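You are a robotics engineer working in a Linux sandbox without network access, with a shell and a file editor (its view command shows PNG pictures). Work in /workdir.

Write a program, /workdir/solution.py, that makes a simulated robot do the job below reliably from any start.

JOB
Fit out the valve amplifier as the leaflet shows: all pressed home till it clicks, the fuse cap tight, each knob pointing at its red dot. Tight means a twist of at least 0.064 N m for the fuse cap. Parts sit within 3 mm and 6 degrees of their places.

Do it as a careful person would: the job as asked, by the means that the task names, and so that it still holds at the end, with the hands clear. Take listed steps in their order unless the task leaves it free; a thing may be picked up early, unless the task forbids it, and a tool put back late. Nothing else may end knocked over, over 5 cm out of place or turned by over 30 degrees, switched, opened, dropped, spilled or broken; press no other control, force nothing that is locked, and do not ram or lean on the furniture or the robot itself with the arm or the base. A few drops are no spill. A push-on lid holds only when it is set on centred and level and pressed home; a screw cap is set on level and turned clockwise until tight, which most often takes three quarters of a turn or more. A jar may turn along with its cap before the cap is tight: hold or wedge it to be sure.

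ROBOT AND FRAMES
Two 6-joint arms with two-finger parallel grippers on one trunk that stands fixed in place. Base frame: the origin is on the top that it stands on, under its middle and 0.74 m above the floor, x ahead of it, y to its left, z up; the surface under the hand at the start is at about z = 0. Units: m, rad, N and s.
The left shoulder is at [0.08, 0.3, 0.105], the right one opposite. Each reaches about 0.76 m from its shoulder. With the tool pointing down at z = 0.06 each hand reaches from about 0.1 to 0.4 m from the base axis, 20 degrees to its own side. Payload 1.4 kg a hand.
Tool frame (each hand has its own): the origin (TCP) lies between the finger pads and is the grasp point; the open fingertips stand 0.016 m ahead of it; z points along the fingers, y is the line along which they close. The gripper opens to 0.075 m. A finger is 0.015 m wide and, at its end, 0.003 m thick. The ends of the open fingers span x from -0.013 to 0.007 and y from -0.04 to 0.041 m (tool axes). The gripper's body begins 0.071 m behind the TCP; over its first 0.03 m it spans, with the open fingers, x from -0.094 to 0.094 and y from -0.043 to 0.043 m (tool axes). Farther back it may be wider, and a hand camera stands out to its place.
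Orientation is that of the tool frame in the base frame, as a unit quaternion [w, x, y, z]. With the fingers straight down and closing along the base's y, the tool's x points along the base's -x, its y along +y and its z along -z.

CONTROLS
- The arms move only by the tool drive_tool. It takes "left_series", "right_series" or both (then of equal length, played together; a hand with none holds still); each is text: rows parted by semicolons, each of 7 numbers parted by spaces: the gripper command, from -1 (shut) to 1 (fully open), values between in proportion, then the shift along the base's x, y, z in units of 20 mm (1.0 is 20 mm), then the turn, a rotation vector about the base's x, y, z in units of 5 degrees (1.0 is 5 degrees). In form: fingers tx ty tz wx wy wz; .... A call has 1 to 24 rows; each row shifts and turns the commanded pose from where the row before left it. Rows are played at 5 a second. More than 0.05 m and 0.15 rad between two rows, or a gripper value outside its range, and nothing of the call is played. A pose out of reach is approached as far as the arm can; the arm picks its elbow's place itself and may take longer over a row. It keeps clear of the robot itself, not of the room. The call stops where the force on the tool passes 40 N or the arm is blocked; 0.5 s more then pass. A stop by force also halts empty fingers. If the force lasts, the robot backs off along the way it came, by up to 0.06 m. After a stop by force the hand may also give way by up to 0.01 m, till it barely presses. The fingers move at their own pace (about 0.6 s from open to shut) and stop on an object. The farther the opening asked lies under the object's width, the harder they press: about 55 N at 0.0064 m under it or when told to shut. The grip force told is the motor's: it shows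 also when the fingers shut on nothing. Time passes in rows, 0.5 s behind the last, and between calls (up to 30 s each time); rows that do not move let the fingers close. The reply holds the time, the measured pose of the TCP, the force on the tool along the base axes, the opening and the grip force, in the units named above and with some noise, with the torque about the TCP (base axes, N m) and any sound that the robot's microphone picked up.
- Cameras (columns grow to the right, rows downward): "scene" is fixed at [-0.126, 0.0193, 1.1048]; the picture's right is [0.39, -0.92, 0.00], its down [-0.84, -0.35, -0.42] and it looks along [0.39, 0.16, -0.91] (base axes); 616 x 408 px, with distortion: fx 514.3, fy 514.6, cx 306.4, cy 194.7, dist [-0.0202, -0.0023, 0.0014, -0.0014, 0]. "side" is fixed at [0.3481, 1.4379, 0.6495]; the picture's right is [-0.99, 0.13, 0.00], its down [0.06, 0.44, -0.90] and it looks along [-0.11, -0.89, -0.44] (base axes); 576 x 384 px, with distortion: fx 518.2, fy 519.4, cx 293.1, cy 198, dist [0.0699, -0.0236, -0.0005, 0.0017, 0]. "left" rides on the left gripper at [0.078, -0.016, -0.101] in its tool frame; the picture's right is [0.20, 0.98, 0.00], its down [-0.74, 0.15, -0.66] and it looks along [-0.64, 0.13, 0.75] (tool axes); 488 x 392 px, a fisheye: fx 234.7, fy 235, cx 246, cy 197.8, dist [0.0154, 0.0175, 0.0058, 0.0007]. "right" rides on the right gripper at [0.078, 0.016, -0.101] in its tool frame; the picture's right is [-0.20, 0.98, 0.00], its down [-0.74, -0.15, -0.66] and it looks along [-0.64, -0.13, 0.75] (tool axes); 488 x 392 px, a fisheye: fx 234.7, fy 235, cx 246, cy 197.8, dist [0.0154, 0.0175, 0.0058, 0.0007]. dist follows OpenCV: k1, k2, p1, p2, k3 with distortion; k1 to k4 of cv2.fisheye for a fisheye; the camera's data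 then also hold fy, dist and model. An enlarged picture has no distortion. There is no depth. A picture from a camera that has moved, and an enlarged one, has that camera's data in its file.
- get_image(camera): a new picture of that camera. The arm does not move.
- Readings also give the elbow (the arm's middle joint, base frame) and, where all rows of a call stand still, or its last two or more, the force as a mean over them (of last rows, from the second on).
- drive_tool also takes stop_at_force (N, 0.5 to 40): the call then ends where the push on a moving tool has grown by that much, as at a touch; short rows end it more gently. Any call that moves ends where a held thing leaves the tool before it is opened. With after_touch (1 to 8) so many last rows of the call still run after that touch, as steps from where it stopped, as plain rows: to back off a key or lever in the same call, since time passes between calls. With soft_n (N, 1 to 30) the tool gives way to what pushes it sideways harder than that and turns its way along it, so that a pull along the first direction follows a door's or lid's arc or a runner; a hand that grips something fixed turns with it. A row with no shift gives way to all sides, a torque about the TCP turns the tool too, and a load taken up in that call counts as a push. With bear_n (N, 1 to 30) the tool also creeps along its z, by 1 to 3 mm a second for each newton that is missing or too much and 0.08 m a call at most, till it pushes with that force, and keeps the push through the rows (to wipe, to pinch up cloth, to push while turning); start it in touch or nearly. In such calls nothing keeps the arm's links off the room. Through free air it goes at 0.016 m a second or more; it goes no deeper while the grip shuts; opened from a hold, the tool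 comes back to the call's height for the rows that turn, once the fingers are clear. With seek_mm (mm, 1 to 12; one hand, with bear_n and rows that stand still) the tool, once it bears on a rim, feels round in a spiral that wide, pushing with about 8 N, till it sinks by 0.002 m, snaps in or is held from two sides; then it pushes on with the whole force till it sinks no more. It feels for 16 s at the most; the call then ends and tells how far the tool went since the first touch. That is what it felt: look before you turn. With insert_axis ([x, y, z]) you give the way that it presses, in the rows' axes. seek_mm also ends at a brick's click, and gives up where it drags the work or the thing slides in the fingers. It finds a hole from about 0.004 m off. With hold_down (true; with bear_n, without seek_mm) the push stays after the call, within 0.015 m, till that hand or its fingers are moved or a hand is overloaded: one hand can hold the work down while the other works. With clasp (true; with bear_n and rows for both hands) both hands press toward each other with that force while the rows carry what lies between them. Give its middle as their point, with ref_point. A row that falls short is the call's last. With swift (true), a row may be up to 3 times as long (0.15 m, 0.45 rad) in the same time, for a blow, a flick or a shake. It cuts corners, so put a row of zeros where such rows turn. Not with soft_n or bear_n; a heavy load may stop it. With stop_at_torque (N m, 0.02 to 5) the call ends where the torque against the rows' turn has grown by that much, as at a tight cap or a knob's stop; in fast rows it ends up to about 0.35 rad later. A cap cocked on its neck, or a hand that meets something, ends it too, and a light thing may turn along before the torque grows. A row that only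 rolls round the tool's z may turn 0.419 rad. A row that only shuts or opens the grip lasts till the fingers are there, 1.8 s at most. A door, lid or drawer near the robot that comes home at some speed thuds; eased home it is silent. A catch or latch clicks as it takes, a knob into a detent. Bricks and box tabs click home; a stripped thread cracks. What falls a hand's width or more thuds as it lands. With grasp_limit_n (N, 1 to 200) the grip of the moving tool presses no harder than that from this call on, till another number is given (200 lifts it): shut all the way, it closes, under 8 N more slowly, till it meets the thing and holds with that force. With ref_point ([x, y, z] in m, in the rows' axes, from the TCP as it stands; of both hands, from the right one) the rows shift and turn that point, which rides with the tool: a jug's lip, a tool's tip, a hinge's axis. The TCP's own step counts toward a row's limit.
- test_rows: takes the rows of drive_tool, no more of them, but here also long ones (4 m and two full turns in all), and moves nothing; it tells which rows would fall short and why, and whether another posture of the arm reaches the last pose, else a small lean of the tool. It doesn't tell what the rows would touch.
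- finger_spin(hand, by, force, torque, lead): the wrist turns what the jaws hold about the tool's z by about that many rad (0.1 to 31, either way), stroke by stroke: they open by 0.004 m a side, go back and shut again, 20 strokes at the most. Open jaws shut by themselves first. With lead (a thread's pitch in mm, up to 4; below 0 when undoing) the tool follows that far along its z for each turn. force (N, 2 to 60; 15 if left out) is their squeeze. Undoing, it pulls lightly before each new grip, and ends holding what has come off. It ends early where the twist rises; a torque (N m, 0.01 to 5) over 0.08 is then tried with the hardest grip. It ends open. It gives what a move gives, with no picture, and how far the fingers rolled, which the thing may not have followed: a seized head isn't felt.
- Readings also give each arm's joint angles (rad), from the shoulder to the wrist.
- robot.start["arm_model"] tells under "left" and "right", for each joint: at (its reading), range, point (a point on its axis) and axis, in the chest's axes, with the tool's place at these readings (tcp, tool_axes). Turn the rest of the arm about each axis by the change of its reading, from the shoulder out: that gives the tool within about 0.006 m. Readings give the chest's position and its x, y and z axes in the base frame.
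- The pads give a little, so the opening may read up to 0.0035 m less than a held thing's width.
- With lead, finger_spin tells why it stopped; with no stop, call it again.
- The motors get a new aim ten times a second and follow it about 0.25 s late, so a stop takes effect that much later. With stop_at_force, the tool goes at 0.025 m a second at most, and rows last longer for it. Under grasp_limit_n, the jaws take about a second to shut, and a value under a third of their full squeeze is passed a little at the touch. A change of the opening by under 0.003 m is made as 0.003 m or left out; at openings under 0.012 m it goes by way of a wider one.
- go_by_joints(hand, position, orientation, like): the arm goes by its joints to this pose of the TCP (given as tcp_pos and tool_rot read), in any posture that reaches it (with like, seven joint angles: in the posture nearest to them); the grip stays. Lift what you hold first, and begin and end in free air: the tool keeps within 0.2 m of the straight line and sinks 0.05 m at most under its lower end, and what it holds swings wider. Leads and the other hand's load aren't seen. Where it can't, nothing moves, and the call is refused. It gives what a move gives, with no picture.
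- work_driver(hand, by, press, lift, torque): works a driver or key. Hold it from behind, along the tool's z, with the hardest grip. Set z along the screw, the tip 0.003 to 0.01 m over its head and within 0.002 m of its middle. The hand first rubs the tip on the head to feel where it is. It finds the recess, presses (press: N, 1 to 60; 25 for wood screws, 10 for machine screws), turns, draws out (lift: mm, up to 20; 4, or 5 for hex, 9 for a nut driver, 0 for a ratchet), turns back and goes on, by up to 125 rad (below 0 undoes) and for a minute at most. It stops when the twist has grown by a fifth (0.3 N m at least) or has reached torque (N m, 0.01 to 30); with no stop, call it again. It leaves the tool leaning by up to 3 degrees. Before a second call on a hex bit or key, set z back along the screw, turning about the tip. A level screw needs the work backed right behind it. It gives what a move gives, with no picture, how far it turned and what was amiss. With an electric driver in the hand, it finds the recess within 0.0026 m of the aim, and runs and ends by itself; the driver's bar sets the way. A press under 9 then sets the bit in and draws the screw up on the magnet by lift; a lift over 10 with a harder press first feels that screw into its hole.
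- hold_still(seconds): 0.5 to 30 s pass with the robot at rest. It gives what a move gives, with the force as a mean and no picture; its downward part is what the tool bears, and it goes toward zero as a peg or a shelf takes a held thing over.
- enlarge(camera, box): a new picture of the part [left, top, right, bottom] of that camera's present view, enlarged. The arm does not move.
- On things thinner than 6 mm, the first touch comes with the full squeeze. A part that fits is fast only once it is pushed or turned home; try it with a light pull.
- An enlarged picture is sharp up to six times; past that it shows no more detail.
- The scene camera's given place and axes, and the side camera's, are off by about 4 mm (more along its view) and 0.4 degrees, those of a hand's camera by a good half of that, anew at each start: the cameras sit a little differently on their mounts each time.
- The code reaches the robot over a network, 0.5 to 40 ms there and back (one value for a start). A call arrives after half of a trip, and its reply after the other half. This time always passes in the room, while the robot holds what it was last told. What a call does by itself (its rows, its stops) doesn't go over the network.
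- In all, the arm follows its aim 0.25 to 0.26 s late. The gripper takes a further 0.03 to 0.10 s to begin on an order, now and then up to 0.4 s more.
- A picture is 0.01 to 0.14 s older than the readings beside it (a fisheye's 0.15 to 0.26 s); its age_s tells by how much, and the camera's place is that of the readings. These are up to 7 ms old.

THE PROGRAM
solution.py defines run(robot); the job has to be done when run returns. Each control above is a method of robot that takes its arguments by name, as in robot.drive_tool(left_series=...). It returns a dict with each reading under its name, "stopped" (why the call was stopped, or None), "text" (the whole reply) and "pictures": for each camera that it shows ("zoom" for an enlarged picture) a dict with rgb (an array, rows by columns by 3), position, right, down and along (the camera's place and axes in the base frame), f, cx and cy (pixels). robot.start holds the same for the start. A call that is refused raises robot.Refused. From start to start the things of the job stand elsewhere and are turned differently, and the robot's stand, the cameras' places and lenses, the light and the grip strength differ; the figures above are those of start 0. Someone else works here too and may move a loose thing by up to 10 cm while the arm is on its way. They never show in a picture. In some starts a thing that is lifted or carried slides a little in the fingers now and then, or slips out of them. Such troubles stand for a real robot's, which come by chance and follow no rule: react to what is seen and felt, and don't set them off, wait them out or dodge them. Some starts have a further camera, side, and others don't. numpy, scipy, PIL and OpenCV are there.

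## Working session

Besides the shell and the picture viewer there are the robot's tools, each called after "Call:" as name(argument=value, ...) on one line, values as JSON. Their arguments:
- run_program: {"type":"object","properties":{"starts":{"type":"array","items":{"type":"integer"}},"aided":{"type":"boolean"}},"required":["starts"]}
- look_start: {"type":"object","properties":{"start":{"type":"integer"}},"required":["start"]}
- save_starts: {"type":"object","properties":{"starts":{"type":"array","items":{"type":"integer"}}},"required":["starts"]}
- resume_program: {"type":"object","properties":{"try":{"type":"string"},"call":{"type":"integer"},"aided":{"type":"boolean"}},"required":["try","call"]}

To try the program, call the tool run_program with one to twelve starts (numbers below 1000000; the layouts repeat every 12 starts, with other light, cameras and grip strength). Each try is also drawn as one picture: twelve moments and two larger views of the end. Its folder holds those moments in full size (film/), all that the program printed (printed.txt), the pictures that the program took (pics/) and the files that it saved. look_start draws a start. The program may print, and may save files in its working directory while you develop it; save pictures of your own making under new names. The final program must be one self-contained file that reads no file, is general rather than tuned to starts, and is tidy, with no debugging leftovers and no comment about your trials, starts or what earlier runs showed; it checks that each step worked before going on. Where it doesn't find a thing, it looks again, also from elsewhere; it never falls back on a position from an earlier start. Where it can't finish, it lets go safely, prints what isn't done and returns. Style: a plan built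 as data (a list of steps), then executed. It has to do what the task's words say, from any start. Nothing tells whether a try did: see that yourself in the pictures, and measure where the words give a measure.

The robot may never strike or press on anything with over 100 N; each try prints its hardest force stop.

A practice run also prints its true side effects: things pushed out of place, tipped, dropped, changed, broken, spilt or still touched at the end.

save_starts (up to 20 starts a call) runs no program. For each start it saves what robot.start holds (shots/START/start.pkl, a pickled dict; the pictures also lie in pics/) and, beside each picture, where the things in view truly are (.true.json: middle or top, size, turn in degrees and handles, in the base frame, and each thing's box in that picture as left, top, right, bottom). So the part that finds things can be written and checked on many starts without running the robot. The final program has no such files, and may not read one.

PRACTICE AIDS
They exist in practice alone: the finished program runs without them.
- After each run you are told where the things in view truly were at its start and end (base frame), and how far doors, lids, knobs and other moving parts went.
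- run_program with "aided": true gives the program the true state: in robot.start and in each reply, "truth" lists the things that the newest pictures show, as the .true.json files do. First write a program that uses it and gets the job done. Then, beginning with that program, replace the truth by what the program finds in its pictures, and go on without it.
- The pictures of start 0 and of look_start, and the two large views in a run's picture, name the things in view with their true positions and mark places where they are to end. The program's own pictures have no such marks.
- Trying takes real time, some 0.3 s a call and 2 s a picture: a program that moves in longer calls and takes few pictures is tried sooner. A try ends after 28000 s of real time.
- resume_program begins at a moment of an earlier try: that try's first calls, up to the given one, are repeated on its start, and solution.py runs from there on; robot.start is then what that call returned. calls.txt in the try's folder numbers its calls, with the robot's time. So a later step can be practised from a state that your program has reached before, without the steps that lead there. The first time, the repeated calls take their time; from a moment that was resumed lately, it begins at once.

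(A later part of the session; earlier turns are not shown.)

View /tmp/a.png

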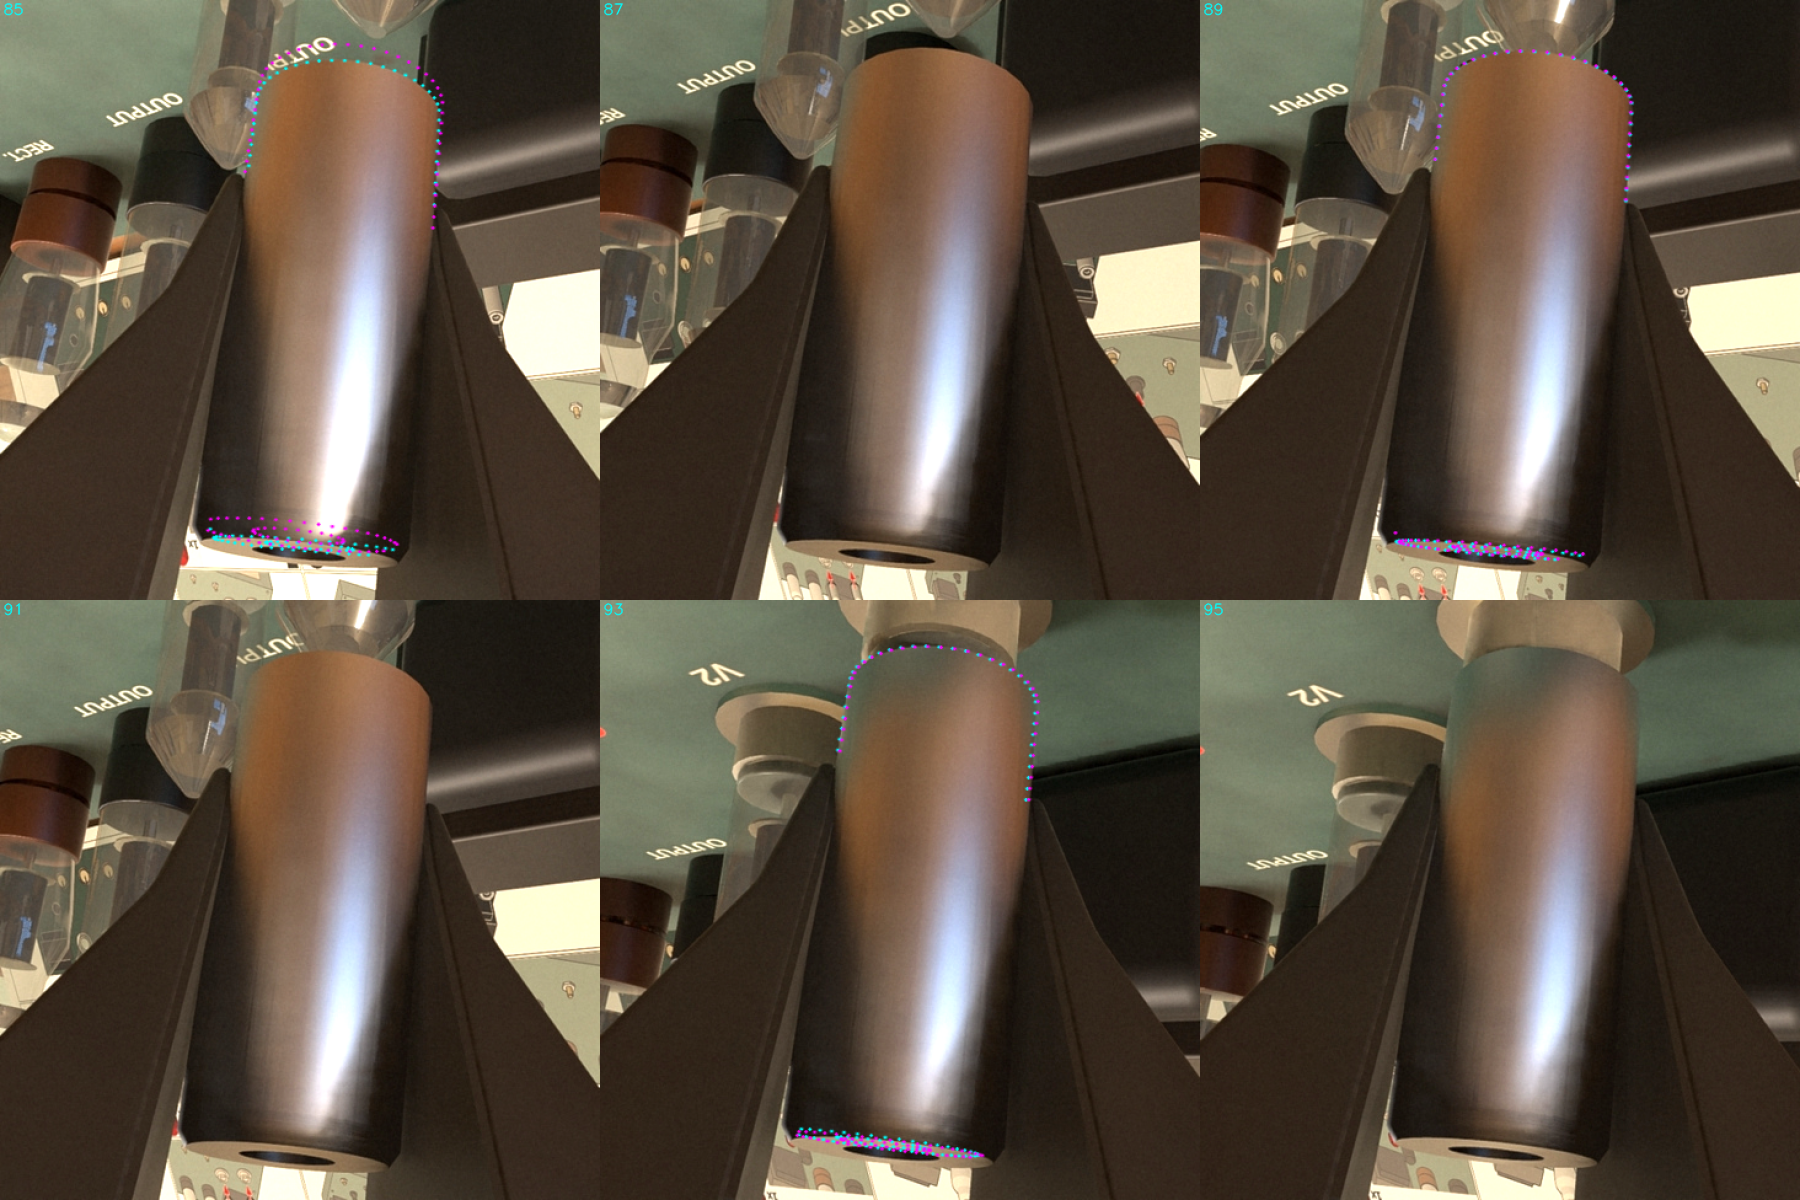

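```bash
cd /workdir && ls && wc -l src/*.py dev/*.py && cat mk.sh && cat src/a_geometry.py src/b_shape.py src/c_vision.py
```

```text
__pycache__
dev
mk.sh
pics
runs
shots
solution.py
src
start0
    99 src/a_geometry.py
   142 src/b_shape.py
   170 src/c_vision.py
   147 src/d_models.py
   113 src/e_kinematics.py
   150 src/f_arm.py
   131 src/g_bench.py
   171 src/h_job.py
    17 dev/an1.py
    29 dev/an2.py
    36 dev/ba.py
    77 dev/base0.py
    18 dev/cal_c.py
    48 dev/cal_f.py
    43 dev/cal_models.py
    45 dev/cal_p2.py
    39 dev/cal_parts.py
    41 dev/e1.py
    39 dev/e2.py
     9 dev/e3.py
    14 dev/fing0.py
    62 dev/hooks.py
    17 dev/kin0.py
    19 dev/lib.py
    11 dev/mont.py
    19 dev/ortho.py
    27 dev/sideview.py
     7 dev/truth.py
    26 dev/x1.py
    45 dev/x2.py
    12 dev/x3.py
    56 dev/x4.py
    18 dev/x5.py
    52 dev/x6.py
  1949 total
#!/bin/sh
cd /workdir; cat src/[a-y]*.py dev/hooks.py "$@" > solution.py; python -m py_compile solution.py
import itertools
from collections import namedtuple

import cv2
import numpy as np
from scipy.optimize import least_squares
from scipy.spatial import ConvexHull
from scipy.spatial.transform import Rotation

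MM = 0.001
DEG = np.pi / 180
UP = np.array([0.0, 0.0, 1.0])


# ---------------------------------------------------------------- geometry

def turn(axis, angle):
    """Rotation matrix (or a stack of them) about a coordinate axis."""
    c, s = np.cos(angle), np.sin(angle)
    i, j = (axis + 1) % 3, (axis + 2) % 3
    R = np.zeros(np.shape(angle) + (3, 3))
    R[..., axis, axis] = 1
    R[..., i, i], R[..., j, j], R[..., j, i], R[..., i, j] = c, c, s, -s
    return R


def frame(R=np.eye(3), p=(0, 0, 0)):
    T = np.zeros(np.broadcast_shapes(np.shape(R)[:-2], np.shape(p)[:-1]) + (4, 4))
    T[..., :3, :3], T[..., :3, 3], T[..., 3, 3] = R, p, 1
    return T


def shift(x, y, z):
    return frame(p=(x, y, z))


def flat(x, y, yaw, z=0.0):
    return frame(turn(2, yaw), (x, y, z))


def inv(T):
    return frame(T[:3, :3].T, -T[:3, :3].T @ T[:3, 3])


def apply(T, points):
    return np.asarray(points) @ T[:3, :3].T + T[:3, 3]


def rotvec(R):
    return Rotation.from_matrix(R).as_rotvec()


def rotmat(v):
    return Rotation.from_rotvec(v).as_matrix()


def nudge(d):
    """The small motion (shift, rotation vector) as a frame."""
    return frame(rotmat(d[3:6]), d[:3])


def twist(T):
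    return np.r_[T[:3, 3], rotvec(T[:3, :3])]


def yaw_of(T):
    return np.arctan2(T[1, 0], T[0, 0])


def tilt_of(T):
    return np.arccos(np.clip(T[2, 2], -1, 1))


def wrap(angle):
    return (angle + np.pi) % (2 * np.pi) - np.pi


def norm(v):
    return np.linalg.norm(v, axis=-1)


def unit(v):
    return v / (norm(v)[..., None] + 1e-12)


def swing(a, b):
    """The least rotation that takes direction a to direction b."""
    axis = np.cross(a, b)
    return rotmat(unit(axis) * np.arctan2(norm(axis), a @ b))


def carry_spread(T):
    """Maps a small motion given in frame T to the same motion in T's parent."""
    R, A = T[:3, :3], np.zeros((6, 6))
    A[:3, :3] = A[3:, 3:] = R
    A[:3, 3:] = np.cross(T[:3, 3], R.T).T
    return A


# ---------------------------------------------------------------- shapes

class Shape:
    """A rigid thing: the edges that it shows and the solids that hide others. Built in mm."""

    def __init__(self):
        self.creases = np.zeros((0, 4, 3))
        self.convex = np.zeros(0, bool)
        self.walls = np.zeros((0, 6))
        self.tubes = np.zeros((0, 6))
        self.hulls = []

    def crease(self, points, tangents, face_a, face_b, convex=True):
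        new = np.stack(np.broadcast_arrays(points * MM, tangents, face_a, face_b), 1)
        self.creases = np.concatenate([self.creases, new])
        self.convex = np.r_[self.convex, np.full(len(new), convex)]
        return self

    def ring(self, x, y, r, z, face_a=(0, 1), face_b=(0, 1), convex=True):
        """A level circle between two faces, whose normals are given as (outward, upward)."""
        count = 24 if r < 6.1 else 48
        a = (np.arange(count) + 0.5) * 2 * np.pi / count
        out = np.c_[np.cos(a), np.sin(a), 0 * a]
        return self.crease(out * r + (x, y, z), np.cross(UP, out), out * face_a[0] + UP * face_a[1],
                           out * face_b[0] + UP * face_b[1], convex)

    def line(self, a, b, face_a=UP, face_b=UP, convex=True, step=4.0):
        a, b = np.array(a, float), np.array(b, float)
        count = max(2, round(norm(b - a) / step))
        along = (np.arange(count)[:, None] + 0.5) / count
        return self.crease(a + (b - a) * along, unit(b - a), np.array(face_a), np.array(face_b), convex)

    def lathe(self, x, y, profile, smooth=(), solid=True):
        """A turned body. The profile (r, z) runs up the outside, over the top and down any bore."""
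        profile = np.array(profile, float)
        steps = unit(np.diff(profile, axis=0))
        faces = np.c_[steps[:, 1], -steps[:, 0]]
        for k, (r, z) in enumerate(profile):
            if r > 0 and k not in smooth:
                a, b = faces[max(k - 1, 0)], faces[min(k, len(faces) - 1)]
                self.ring(x, y, r, z, a, b, a[0] * b[1] - a[1] * b[0] >= 0)
        bores = [(min(p[1], q[1]), p[0]) for p, q in zip(profile, profile[1:]) if q[1] < p[1]]
        bore = max([r for _, r in bores], default=-1)
        for p, q, face in zip(profile, profile[1:], faces):
            if q[1] > p[1]:
                count = max(1, round(norm(q - p) / 1.7))
                at = p + (q - p) * (np.arange(count)[:, None] + 0.5) / count
                new = np.c_[np.tile((x, y), (count, 1)) * MM, at * MM, np.tile(face, (count, 1))]
                self.walls = np.r_[self.walls, new]
                if solid:
                    self.tubes = np.r_[self.tubes, np.array([[x, y, p[1], q[1], bore, min(p[0], q[0])]]) * MM]
        return self

    def hull(self, corners):
        self.hulls.append(np.unique(ConvexHull(np.array(corners) * MM).equations.round(9), axis=0))
        return self

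    def box(self, x0, x1, y0, y1, z0, z1):
        return self.hull(list(itertools.product((x0, x1), (y0, y1), (z0, z1))))

    def post(self, x, y, r, z0, z1):
        self.tubes = np.r_[self.tubes, np.array([[x, y, z0, z1, -1, r]]) * MM]
        return self

    def prism(self, outline, z0, z1, step=4.0, foot=True, solid=True):
        """An upright body over a convex outline that runs anticlockwise."""
        outline = np.array(outline, float)
        sides = np.cross(unit(np.c_[np.roll(outline, -1, 0) - outline, np.zeros(len(outline))]), UP)
        for k, (a, b) in enumerate(zip(outline, np.roll(outline, -1, 0))):
            self.line((*a, z1), (*b, z1), UP, sides[k], step=step)
            if foot:
                self.line((*a, z0), (*b, z0), sides[k], sides[k], step=step)
                self.line((*a, z0), (*a, z1), sides[k - 1], sides[k], step=step)
        return self.hull([(*p, z) for p in outline for z in (z0, z1)]) if solid else self

    def add(self, other, pose):
        """Takes in another shape that stands upright at pose."""
        creases = other.creases @ pose[:3, :3].T
        creases[:, 0] += pose[:3, 3]
        walls, tubes = other.walls.copy(), other.tubes.copy()
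        for rows, levels in ((walls, slice(3, 4)), (tubes, slice(2, 4))):
            rows[:, :2] = rows[:, :2] @ pose[:2, :2].T + pose[:2, 3]
            rows[:, levels] += pose[2, 3]
        self.creases, self.convex = np.concatenate([self.creases, creases]), np.r_[self.convex, other.convex]
        self.walls, self.tubes = np.r_[self.walls, walls], np.r_[self.tubes, tubes]
        self.hulls += [planes @ inv(pose) for planes in other.hulls]
        return self

    def gaps(self, points):
        """About how far each point lies outside each of the solids."""
        x, y, z0, z1, _, r = self.tubes.T[:, :, None]
        beside = np.hypot(points[:, 0] - x, points[:, 1] - y) - r
        beyond = np.maximum(z0 - points[:, 2], points[:, 2] - z1)
        gaps = [(planes[:, :3] @ points.T + planes[:, 3:]).max(0) for planes in self.hulls]
        return np.array([*gaps, *np.maximum(beside, beyond)])

    def edges(self, eye):
        """Edge points and tangents as seen from eye, and which of them face it."""
        points, tangents, face_a, face_b = self.creases.transpose(1, 0, 2)
        ray = unit(eye - points)
        a, b = (ray * face_a).sum(1) > 0.03, (ray * face_b).sum(1) > 0.03
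        found = [(points, tangents, np.where(self.convex, a | b, a & b))]
        x, y, r, z, out, up = self.walls.T
        cosine = (r - up * (eye[2] - z) / out) / np.hypot(eye[0] - x, eye[1] - y)
        for side in (-1, 1):
            angle = np.arctan2(eye[1] - y, eye[0] - x) + side * np.arccos(np.clip(cosine, -1, 1))
            c, s = np.cos(angle), np.sin(angle)
            points = np.c_[x + r * c, y + r * s, z]
            found.append((points, unit(np.cross(np.c_[out * c, out * s, up], points - eye)), abs(cosine) < 0.97))
        return [np.concatenate(column) for column in zip(*found)]

    def hides(self, points, eye, margin=-0.15 * MM):
        """Which points this shape, grown by margin, hides from eye."""
        ray = eye - points
        hidden = np.zeros(len(points), bool)
        if len(self.tubes):
            x, y, z0, z1, inner, outer = self.tubes.T[:, :, None]
            rise = np.where(abs(ray[:, 2]) < 1e-9, 1e-9, ray[:, 2])
            ta, tb = (z0 - margin - points[:, 2]) / rise, (z1 + margin - points[:, 2]) / rise
            first, last = np.maximum(np.minimum(ta, tb), 0), np.minimum(np.maximum(ta, tb), 1)
            dx, dy = points[:, 0] - x, points[:, 1] - y
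            nearest = -(dx * ray[:, 0] + dy * ray[:, 1]) / (ray[:, 0] ** 2 + ray[:, 1] ** 2 + 1e-12)
            near, start, end = (np.hypot(dx + t * ray[:, 0], dy + t * ray[:, 1])
                                for t in (np.clip(nearest, first, last), first, last))
            hidden |= ((last > first) & (near < outer + margin) & (np.maximum(start, end) > inner - margin)).any(0)
        for planes in self.hulls:
            gap = points @ planes[:, :3].T + planes[:, 3] - margin
            rate = ray @ planes[:, :3].T
            t = -gap / np.where(abs(rate) < 1e-12, 1e-12, rate)
            enter = np.where(rate <= -1e-12, t, 0).max(1).clip(0)
            hidden |= np.where(rate > -1e-12, t, 1).min(1).clip(None, 1) > enter
        return hidden


def rectangle(x0, x1, y0, y1):
    return [(x0, y0), (x1, y0), (x1, y1), (x0, y1)]


def polygon(x, y, r, corners, start):
    return [(x + r * np.cos(a), y + r * np.sin(a)) for a in start + np.arange(corners) * 2 * np.pi / corners]


# ---------------------------------------------------------------- pictures and edge fitting

class Picture:
    """A picture with its lens. Points are given in the camera's own frame."""

    def __init__(self, data):
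        self.data, self.rgb = data, data["rgb"]
        self.height, self.width = self.rgb.shape[:2]
        self.fisheye = data.get("model") == "fisheye"
        axes = Rotation.from_matrix(np.c_[data["right"], data["down"], data["along"]]).as_matrix()
        self.pose = frame(axes, data["position"])
        red, green, blue = cv2.split(np.log(cv2.GaussianBlur(self.rgb.astype(np.float32), (0, 0), 0.6) + 25))
        chroma = [cv2.GaussianBlur(c, (0, 0), 0.7) for c in (2.0 * (red - green), 1.2 * (green - blue))]
        self.tones = cv2.merge([0.3 * red + 0.5 * green + 0.2 * blue] + chroma)

    def project(self, points):
        x, y, z = np.moveaxis(np.asarray(points), -1, 0)
        lens = self.data
        if self.fisheye:
            r = np.hypot(x, y) + 1e-12
            angle = np.arctan2(r, z)
            scale = angle * np.polyval([*lens["dist"][::-1], 1], angle ** 2) / r
            x, y = x * scale, y * scale
        else:
            x, y = x / np.maximum(z, 1e-4), y / np.maximum(z, 1e-4)
            if "dist" in lens:
                k1, k2, p1, p2, k3 = lens["dist"]
                r = np.minimum(x * x + y * y, 1.5)
                gain = np.polyval([k3, k2, k1, 1], r)
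                x, y = (x * gain + 2 * p1 * x * y + p2 * (r + 2 * x * x),
                        y * gain + 2 * p2 * x * y + p1 * (r + 2 * y * y))
        return np.stack([lens["cx"] + lens["f"] * x, lens["cy"] + lens.get("fy", lens["f"]) * y], -1) + PIXEL_ORIGIN

    def inside(self, pixels, border=3):
        u, v = np.moveaxis(pixels, -1, 0)
        good = (u > border) & (u < self.width - 1 - border) & (v > border) & (v < self.height - 1 - border)
        if self.fisheye:
            good &= np.hypot(u - self.data["cx"], v - self.data["cy"]) < 0.515 * self.width - border
        return good

    def sample(self, pixels, image=None):
        pixels = pixels.astype(np.float32)
        return cv2.remap(self.tones if image is None else image, pixels[..., 0], pixels[..., 1],
                         cv2.INTER_LINEAR, borderMode=cv2.BORDER_REPLICATE)

    def contrast(self, pixels, normals, offsets):
        """How much the picture changes across each edge, at each offset along its normal."""
        tangents = normals[:, ::-1] * (1, -1)
        at = pixels[:, None] + normals[:, None] * offsets[:, None]
        across = sum(self.sample(at + (0.75 * normals + k * tangents)[:, None])
                     - self.sample(at + (k * tangents - 0.75 * normals)[:, None]) for k in (-1.3, 0, 1.3))
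        return norm(across) / 3 * self.inside(at)


PIXEL_ORIGIN = -0.5
Edges = namedtuple("Edges", "picture index points pixels normals slope")
Fit = namedtuple("Fit", "pose spread share count")


def visible_edges(picture, shape, pose, covers=()):
    """The shape's edges in a picture, with how far each moves (px) as the shape moves in its own frame."""
    eye = inv(pose)[:3, 3]
    points, tangents, facing = shape.edges(eye)
    placed = apply(pose, points)
    index = np.flatnonzero(facing & picture.inside(picture.project(placed)) & (placed[:, 2] > 0.01))
    index = index[~shape.hides(points[index], eye)]
    for cover, cover_pose, margin in covers:
        back = inv(cover_pose)
        index = index[~cover.hides(apply(back, placed[index]), back[:3, 3], margin)]
    points, placed = points[index], placed[index]
    pixels = picture.project(placed)
    moves = np.stack([picture.project(placed + 1e-5 * axis) - pixels for axis in pose[:3, :3].T], 1) / 1e-5
    normals = unit(np.einsum("nk,nkj->nj", tangents[index], moves))[:, ::-1] * (1, -1)
    slope = np.einsum("nkj,nj->nk", moves, normals)
    return Edges(picture, index, points, pixels, normals, np.c_[slope, np.cross(points, slope)])


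def edge_peaks(edges, reach, keep=4):
    """The strongest few changes along each edge's normal: their offsets and their clearness (0 to 1)."""
    offsets = np.arange(-reach - 1, reach + 1.01, 0.5)
    g = edges.picture.contrast(edges.pixels, edges.normals, offsets)
    left, mid, right = g[:, :-2], g[:, 1:-1], g[:, 2:]
    strength = np.where((mid > left) & (mid >= right) & (left > 0) & (right > 0), mid, 0)
    where = offsets[1:-1] + 0.25 * (right - left) / np.maximum(2 * mid - left - right, 1e-9)
    best = np.argsort(-strength, 1)[:, :keep]
    strength = np.take_along_axis(strength, best, 1)
    return np.take_along_axis(where, best, 1), strength ** 2 / (strength ** 2 + 0.07 ** 2)


def settle(pictures, shape, pose, prior, spread, covers, widths):
    """Pulls a pose onto the nearest edges, narrowing the search through the widths (px of a plain picture)."""
    trust = np.linalg.inv(spread)
    share, count, known = 0.0, 0, trust
    for width in widths:
        parts = []
        for picture in pictures:
            edges = visible_edges(picture, shape, pose, covers)
            if len(edges.index):
                zoom = 1.0 if "dist" in picture.data else np.sqrt(max(picture.data["f"] / 235, 1))
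                where, clear = edge_peaks(edges, np.ceil(2.5 * width * zoom + 1))
                parts.append((edges.slope / zoom, where / zoom, clear))
        if not parts:
            break
        slope, where, clear = (np.concatenate(column) for column in zip(*parts))
        off, step = twist(inv(prior) @ pose), np.zeros(6)
        for _ in range(4):
            miss = where - (slope @ step)[:, None]
            likely = clear * np.exp(-0.5 * (miss / width) ** 2)
            weight = likely / (likely.sum(1, keepdims=True) + 0.25) / (2.0 * width) ** 2
            known = trust + slope.T @ (slope * weight.sum(1)[:, None])
            step = np.linalg.solve(known, slope.T @ (weight * where).sum(1) - trust @ off)
        pose = pose @ nudge(step)
        share, count = likely.max(1).mean(), len(slope)
    return Fit(pose, np.linalg.inv(known), share, count)


def rough_poses(picture, shape, prior, spread, covers, keep):
    """Searches the poses that the spread allows and gives the few whose edges match best."""
    edges = visible_edges(picture, shape, prior, covers)
    if len(edges.index) < 12:
        return [prior]
    pick = np.linspace(0, len(edges.index) - 1, min(len(edges.index), 350)).astype(int)
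    root = np.linalg.cholesky(spread)
    _, size, ways = np.linalg.svd(edges.slope[pick] @ root / np.sqrt(len(pick)), full_matrices=False)
    grain = 1.3
    while np.prod(2 * np.floor(2.6 * size / grain) + 1) > 24000:
        grain *= 1.1
    if size[0] < 0.8:
        return [prior]
    grid = np.array(list(itertools.product(*[np.arange(-n, n + 1) * grain / max(s, 1e-9)
                                             for s, n in zip(size, np.floor(2.6 * size / grain))])))
    grid = grid[norm(grid) < 3.2]
    steps = grid @ ways @ root.T
    points, pixels, normals = edges.points[pick], edges.pixels[pick], edges.normals[pick]
    moves = np.stack([picture.project(apply(prior @ nudge(1e-4 * d), points)) - pixels for d in np.eye(6)]) / 1e-4
    way = np.round(np.arctan2(normals[:, 1], normals[:, 0]) / np.pi * 8).astype(int) % 8
    maps = np.pad(direction_maps(picture, grain), ((0, 0), (1, 1), (1, 1)))
    u = (pixels[:, 0] + 1.5 + steps @ moves[..., 0]).astype(int).clip(0, picture.width + 1)
    v = (pixels[:, 1] + 1.5 + steps @ moves[..., 1]).astype(int).clip(0, picture.height + 1)
    score = maps[way, v, u].mean(1) * (1 - 0.015 * (grid ** 2).sum(1))
    found = []
    for _ in range(keep):
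        best = np.argmax(score)
        found.append(prior @ nudge(steps[best]))
        score[norm((grid - grid[best]) * size) < 2.2 * grain] = -1
    return found


def direction_maps(picture, grain):
    """For eight directions, where the picture has an edge across that direction and not along it."""
    gx, gy = (cv2.Sobel(picture.tones, cv2.CV_32F, i, 1 - i, scale=0.19) for i in (1, 0))
    xx, xy, yy = (gx * gx).sum(2), (gx * gy).sum(2), (gy * gy).sum(2)
    valid = picture.inside(np.dstack(np.meshgrid(np.arange(picture.width), np.arange(picture.height))))
    maps = []
    for a in np.arange(8) * np.pi / 8:
        aligned = ((xx - yy) * np.cos(2 * a) + 2 * xy * np.sin(2 * a)) / (xx + yy + 0.07 ** 2)
        m = (valid * np.maximum(aligned, 0) ** 2).astype(np.float32)
        maps.append(cv2.GaussianBlur(m, (0, 0), 0.6 * grain) - 0.7 * cv2.GaussianBlur(m, (0, 0), 3 * grain + 2))
    return np.array(maps)


def fit_shape(pictures, shape, prior, spread, covers=(), keep=4):
    """The pose of a shape in the camera's frame. The spread is the prior's, in the shape's own frame."""
    starts = rough_poses(pictures[0], shape, prior, spread, covers, keep)
    tries = [settle(pictures[:1], shape, start, prior, spread, covers, (2.5, 1.6, 1.0, 0.8)) for start in starts]
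    most = max(t.count for t in tries) + 1
    best = max(tries, key=lambda t: t.share * np.sqrt(t.count / most))
    return settle(pictures, shape, best.pose, prior, spread, covers, (1.0, 0.7, 0.5, 0.5))
```

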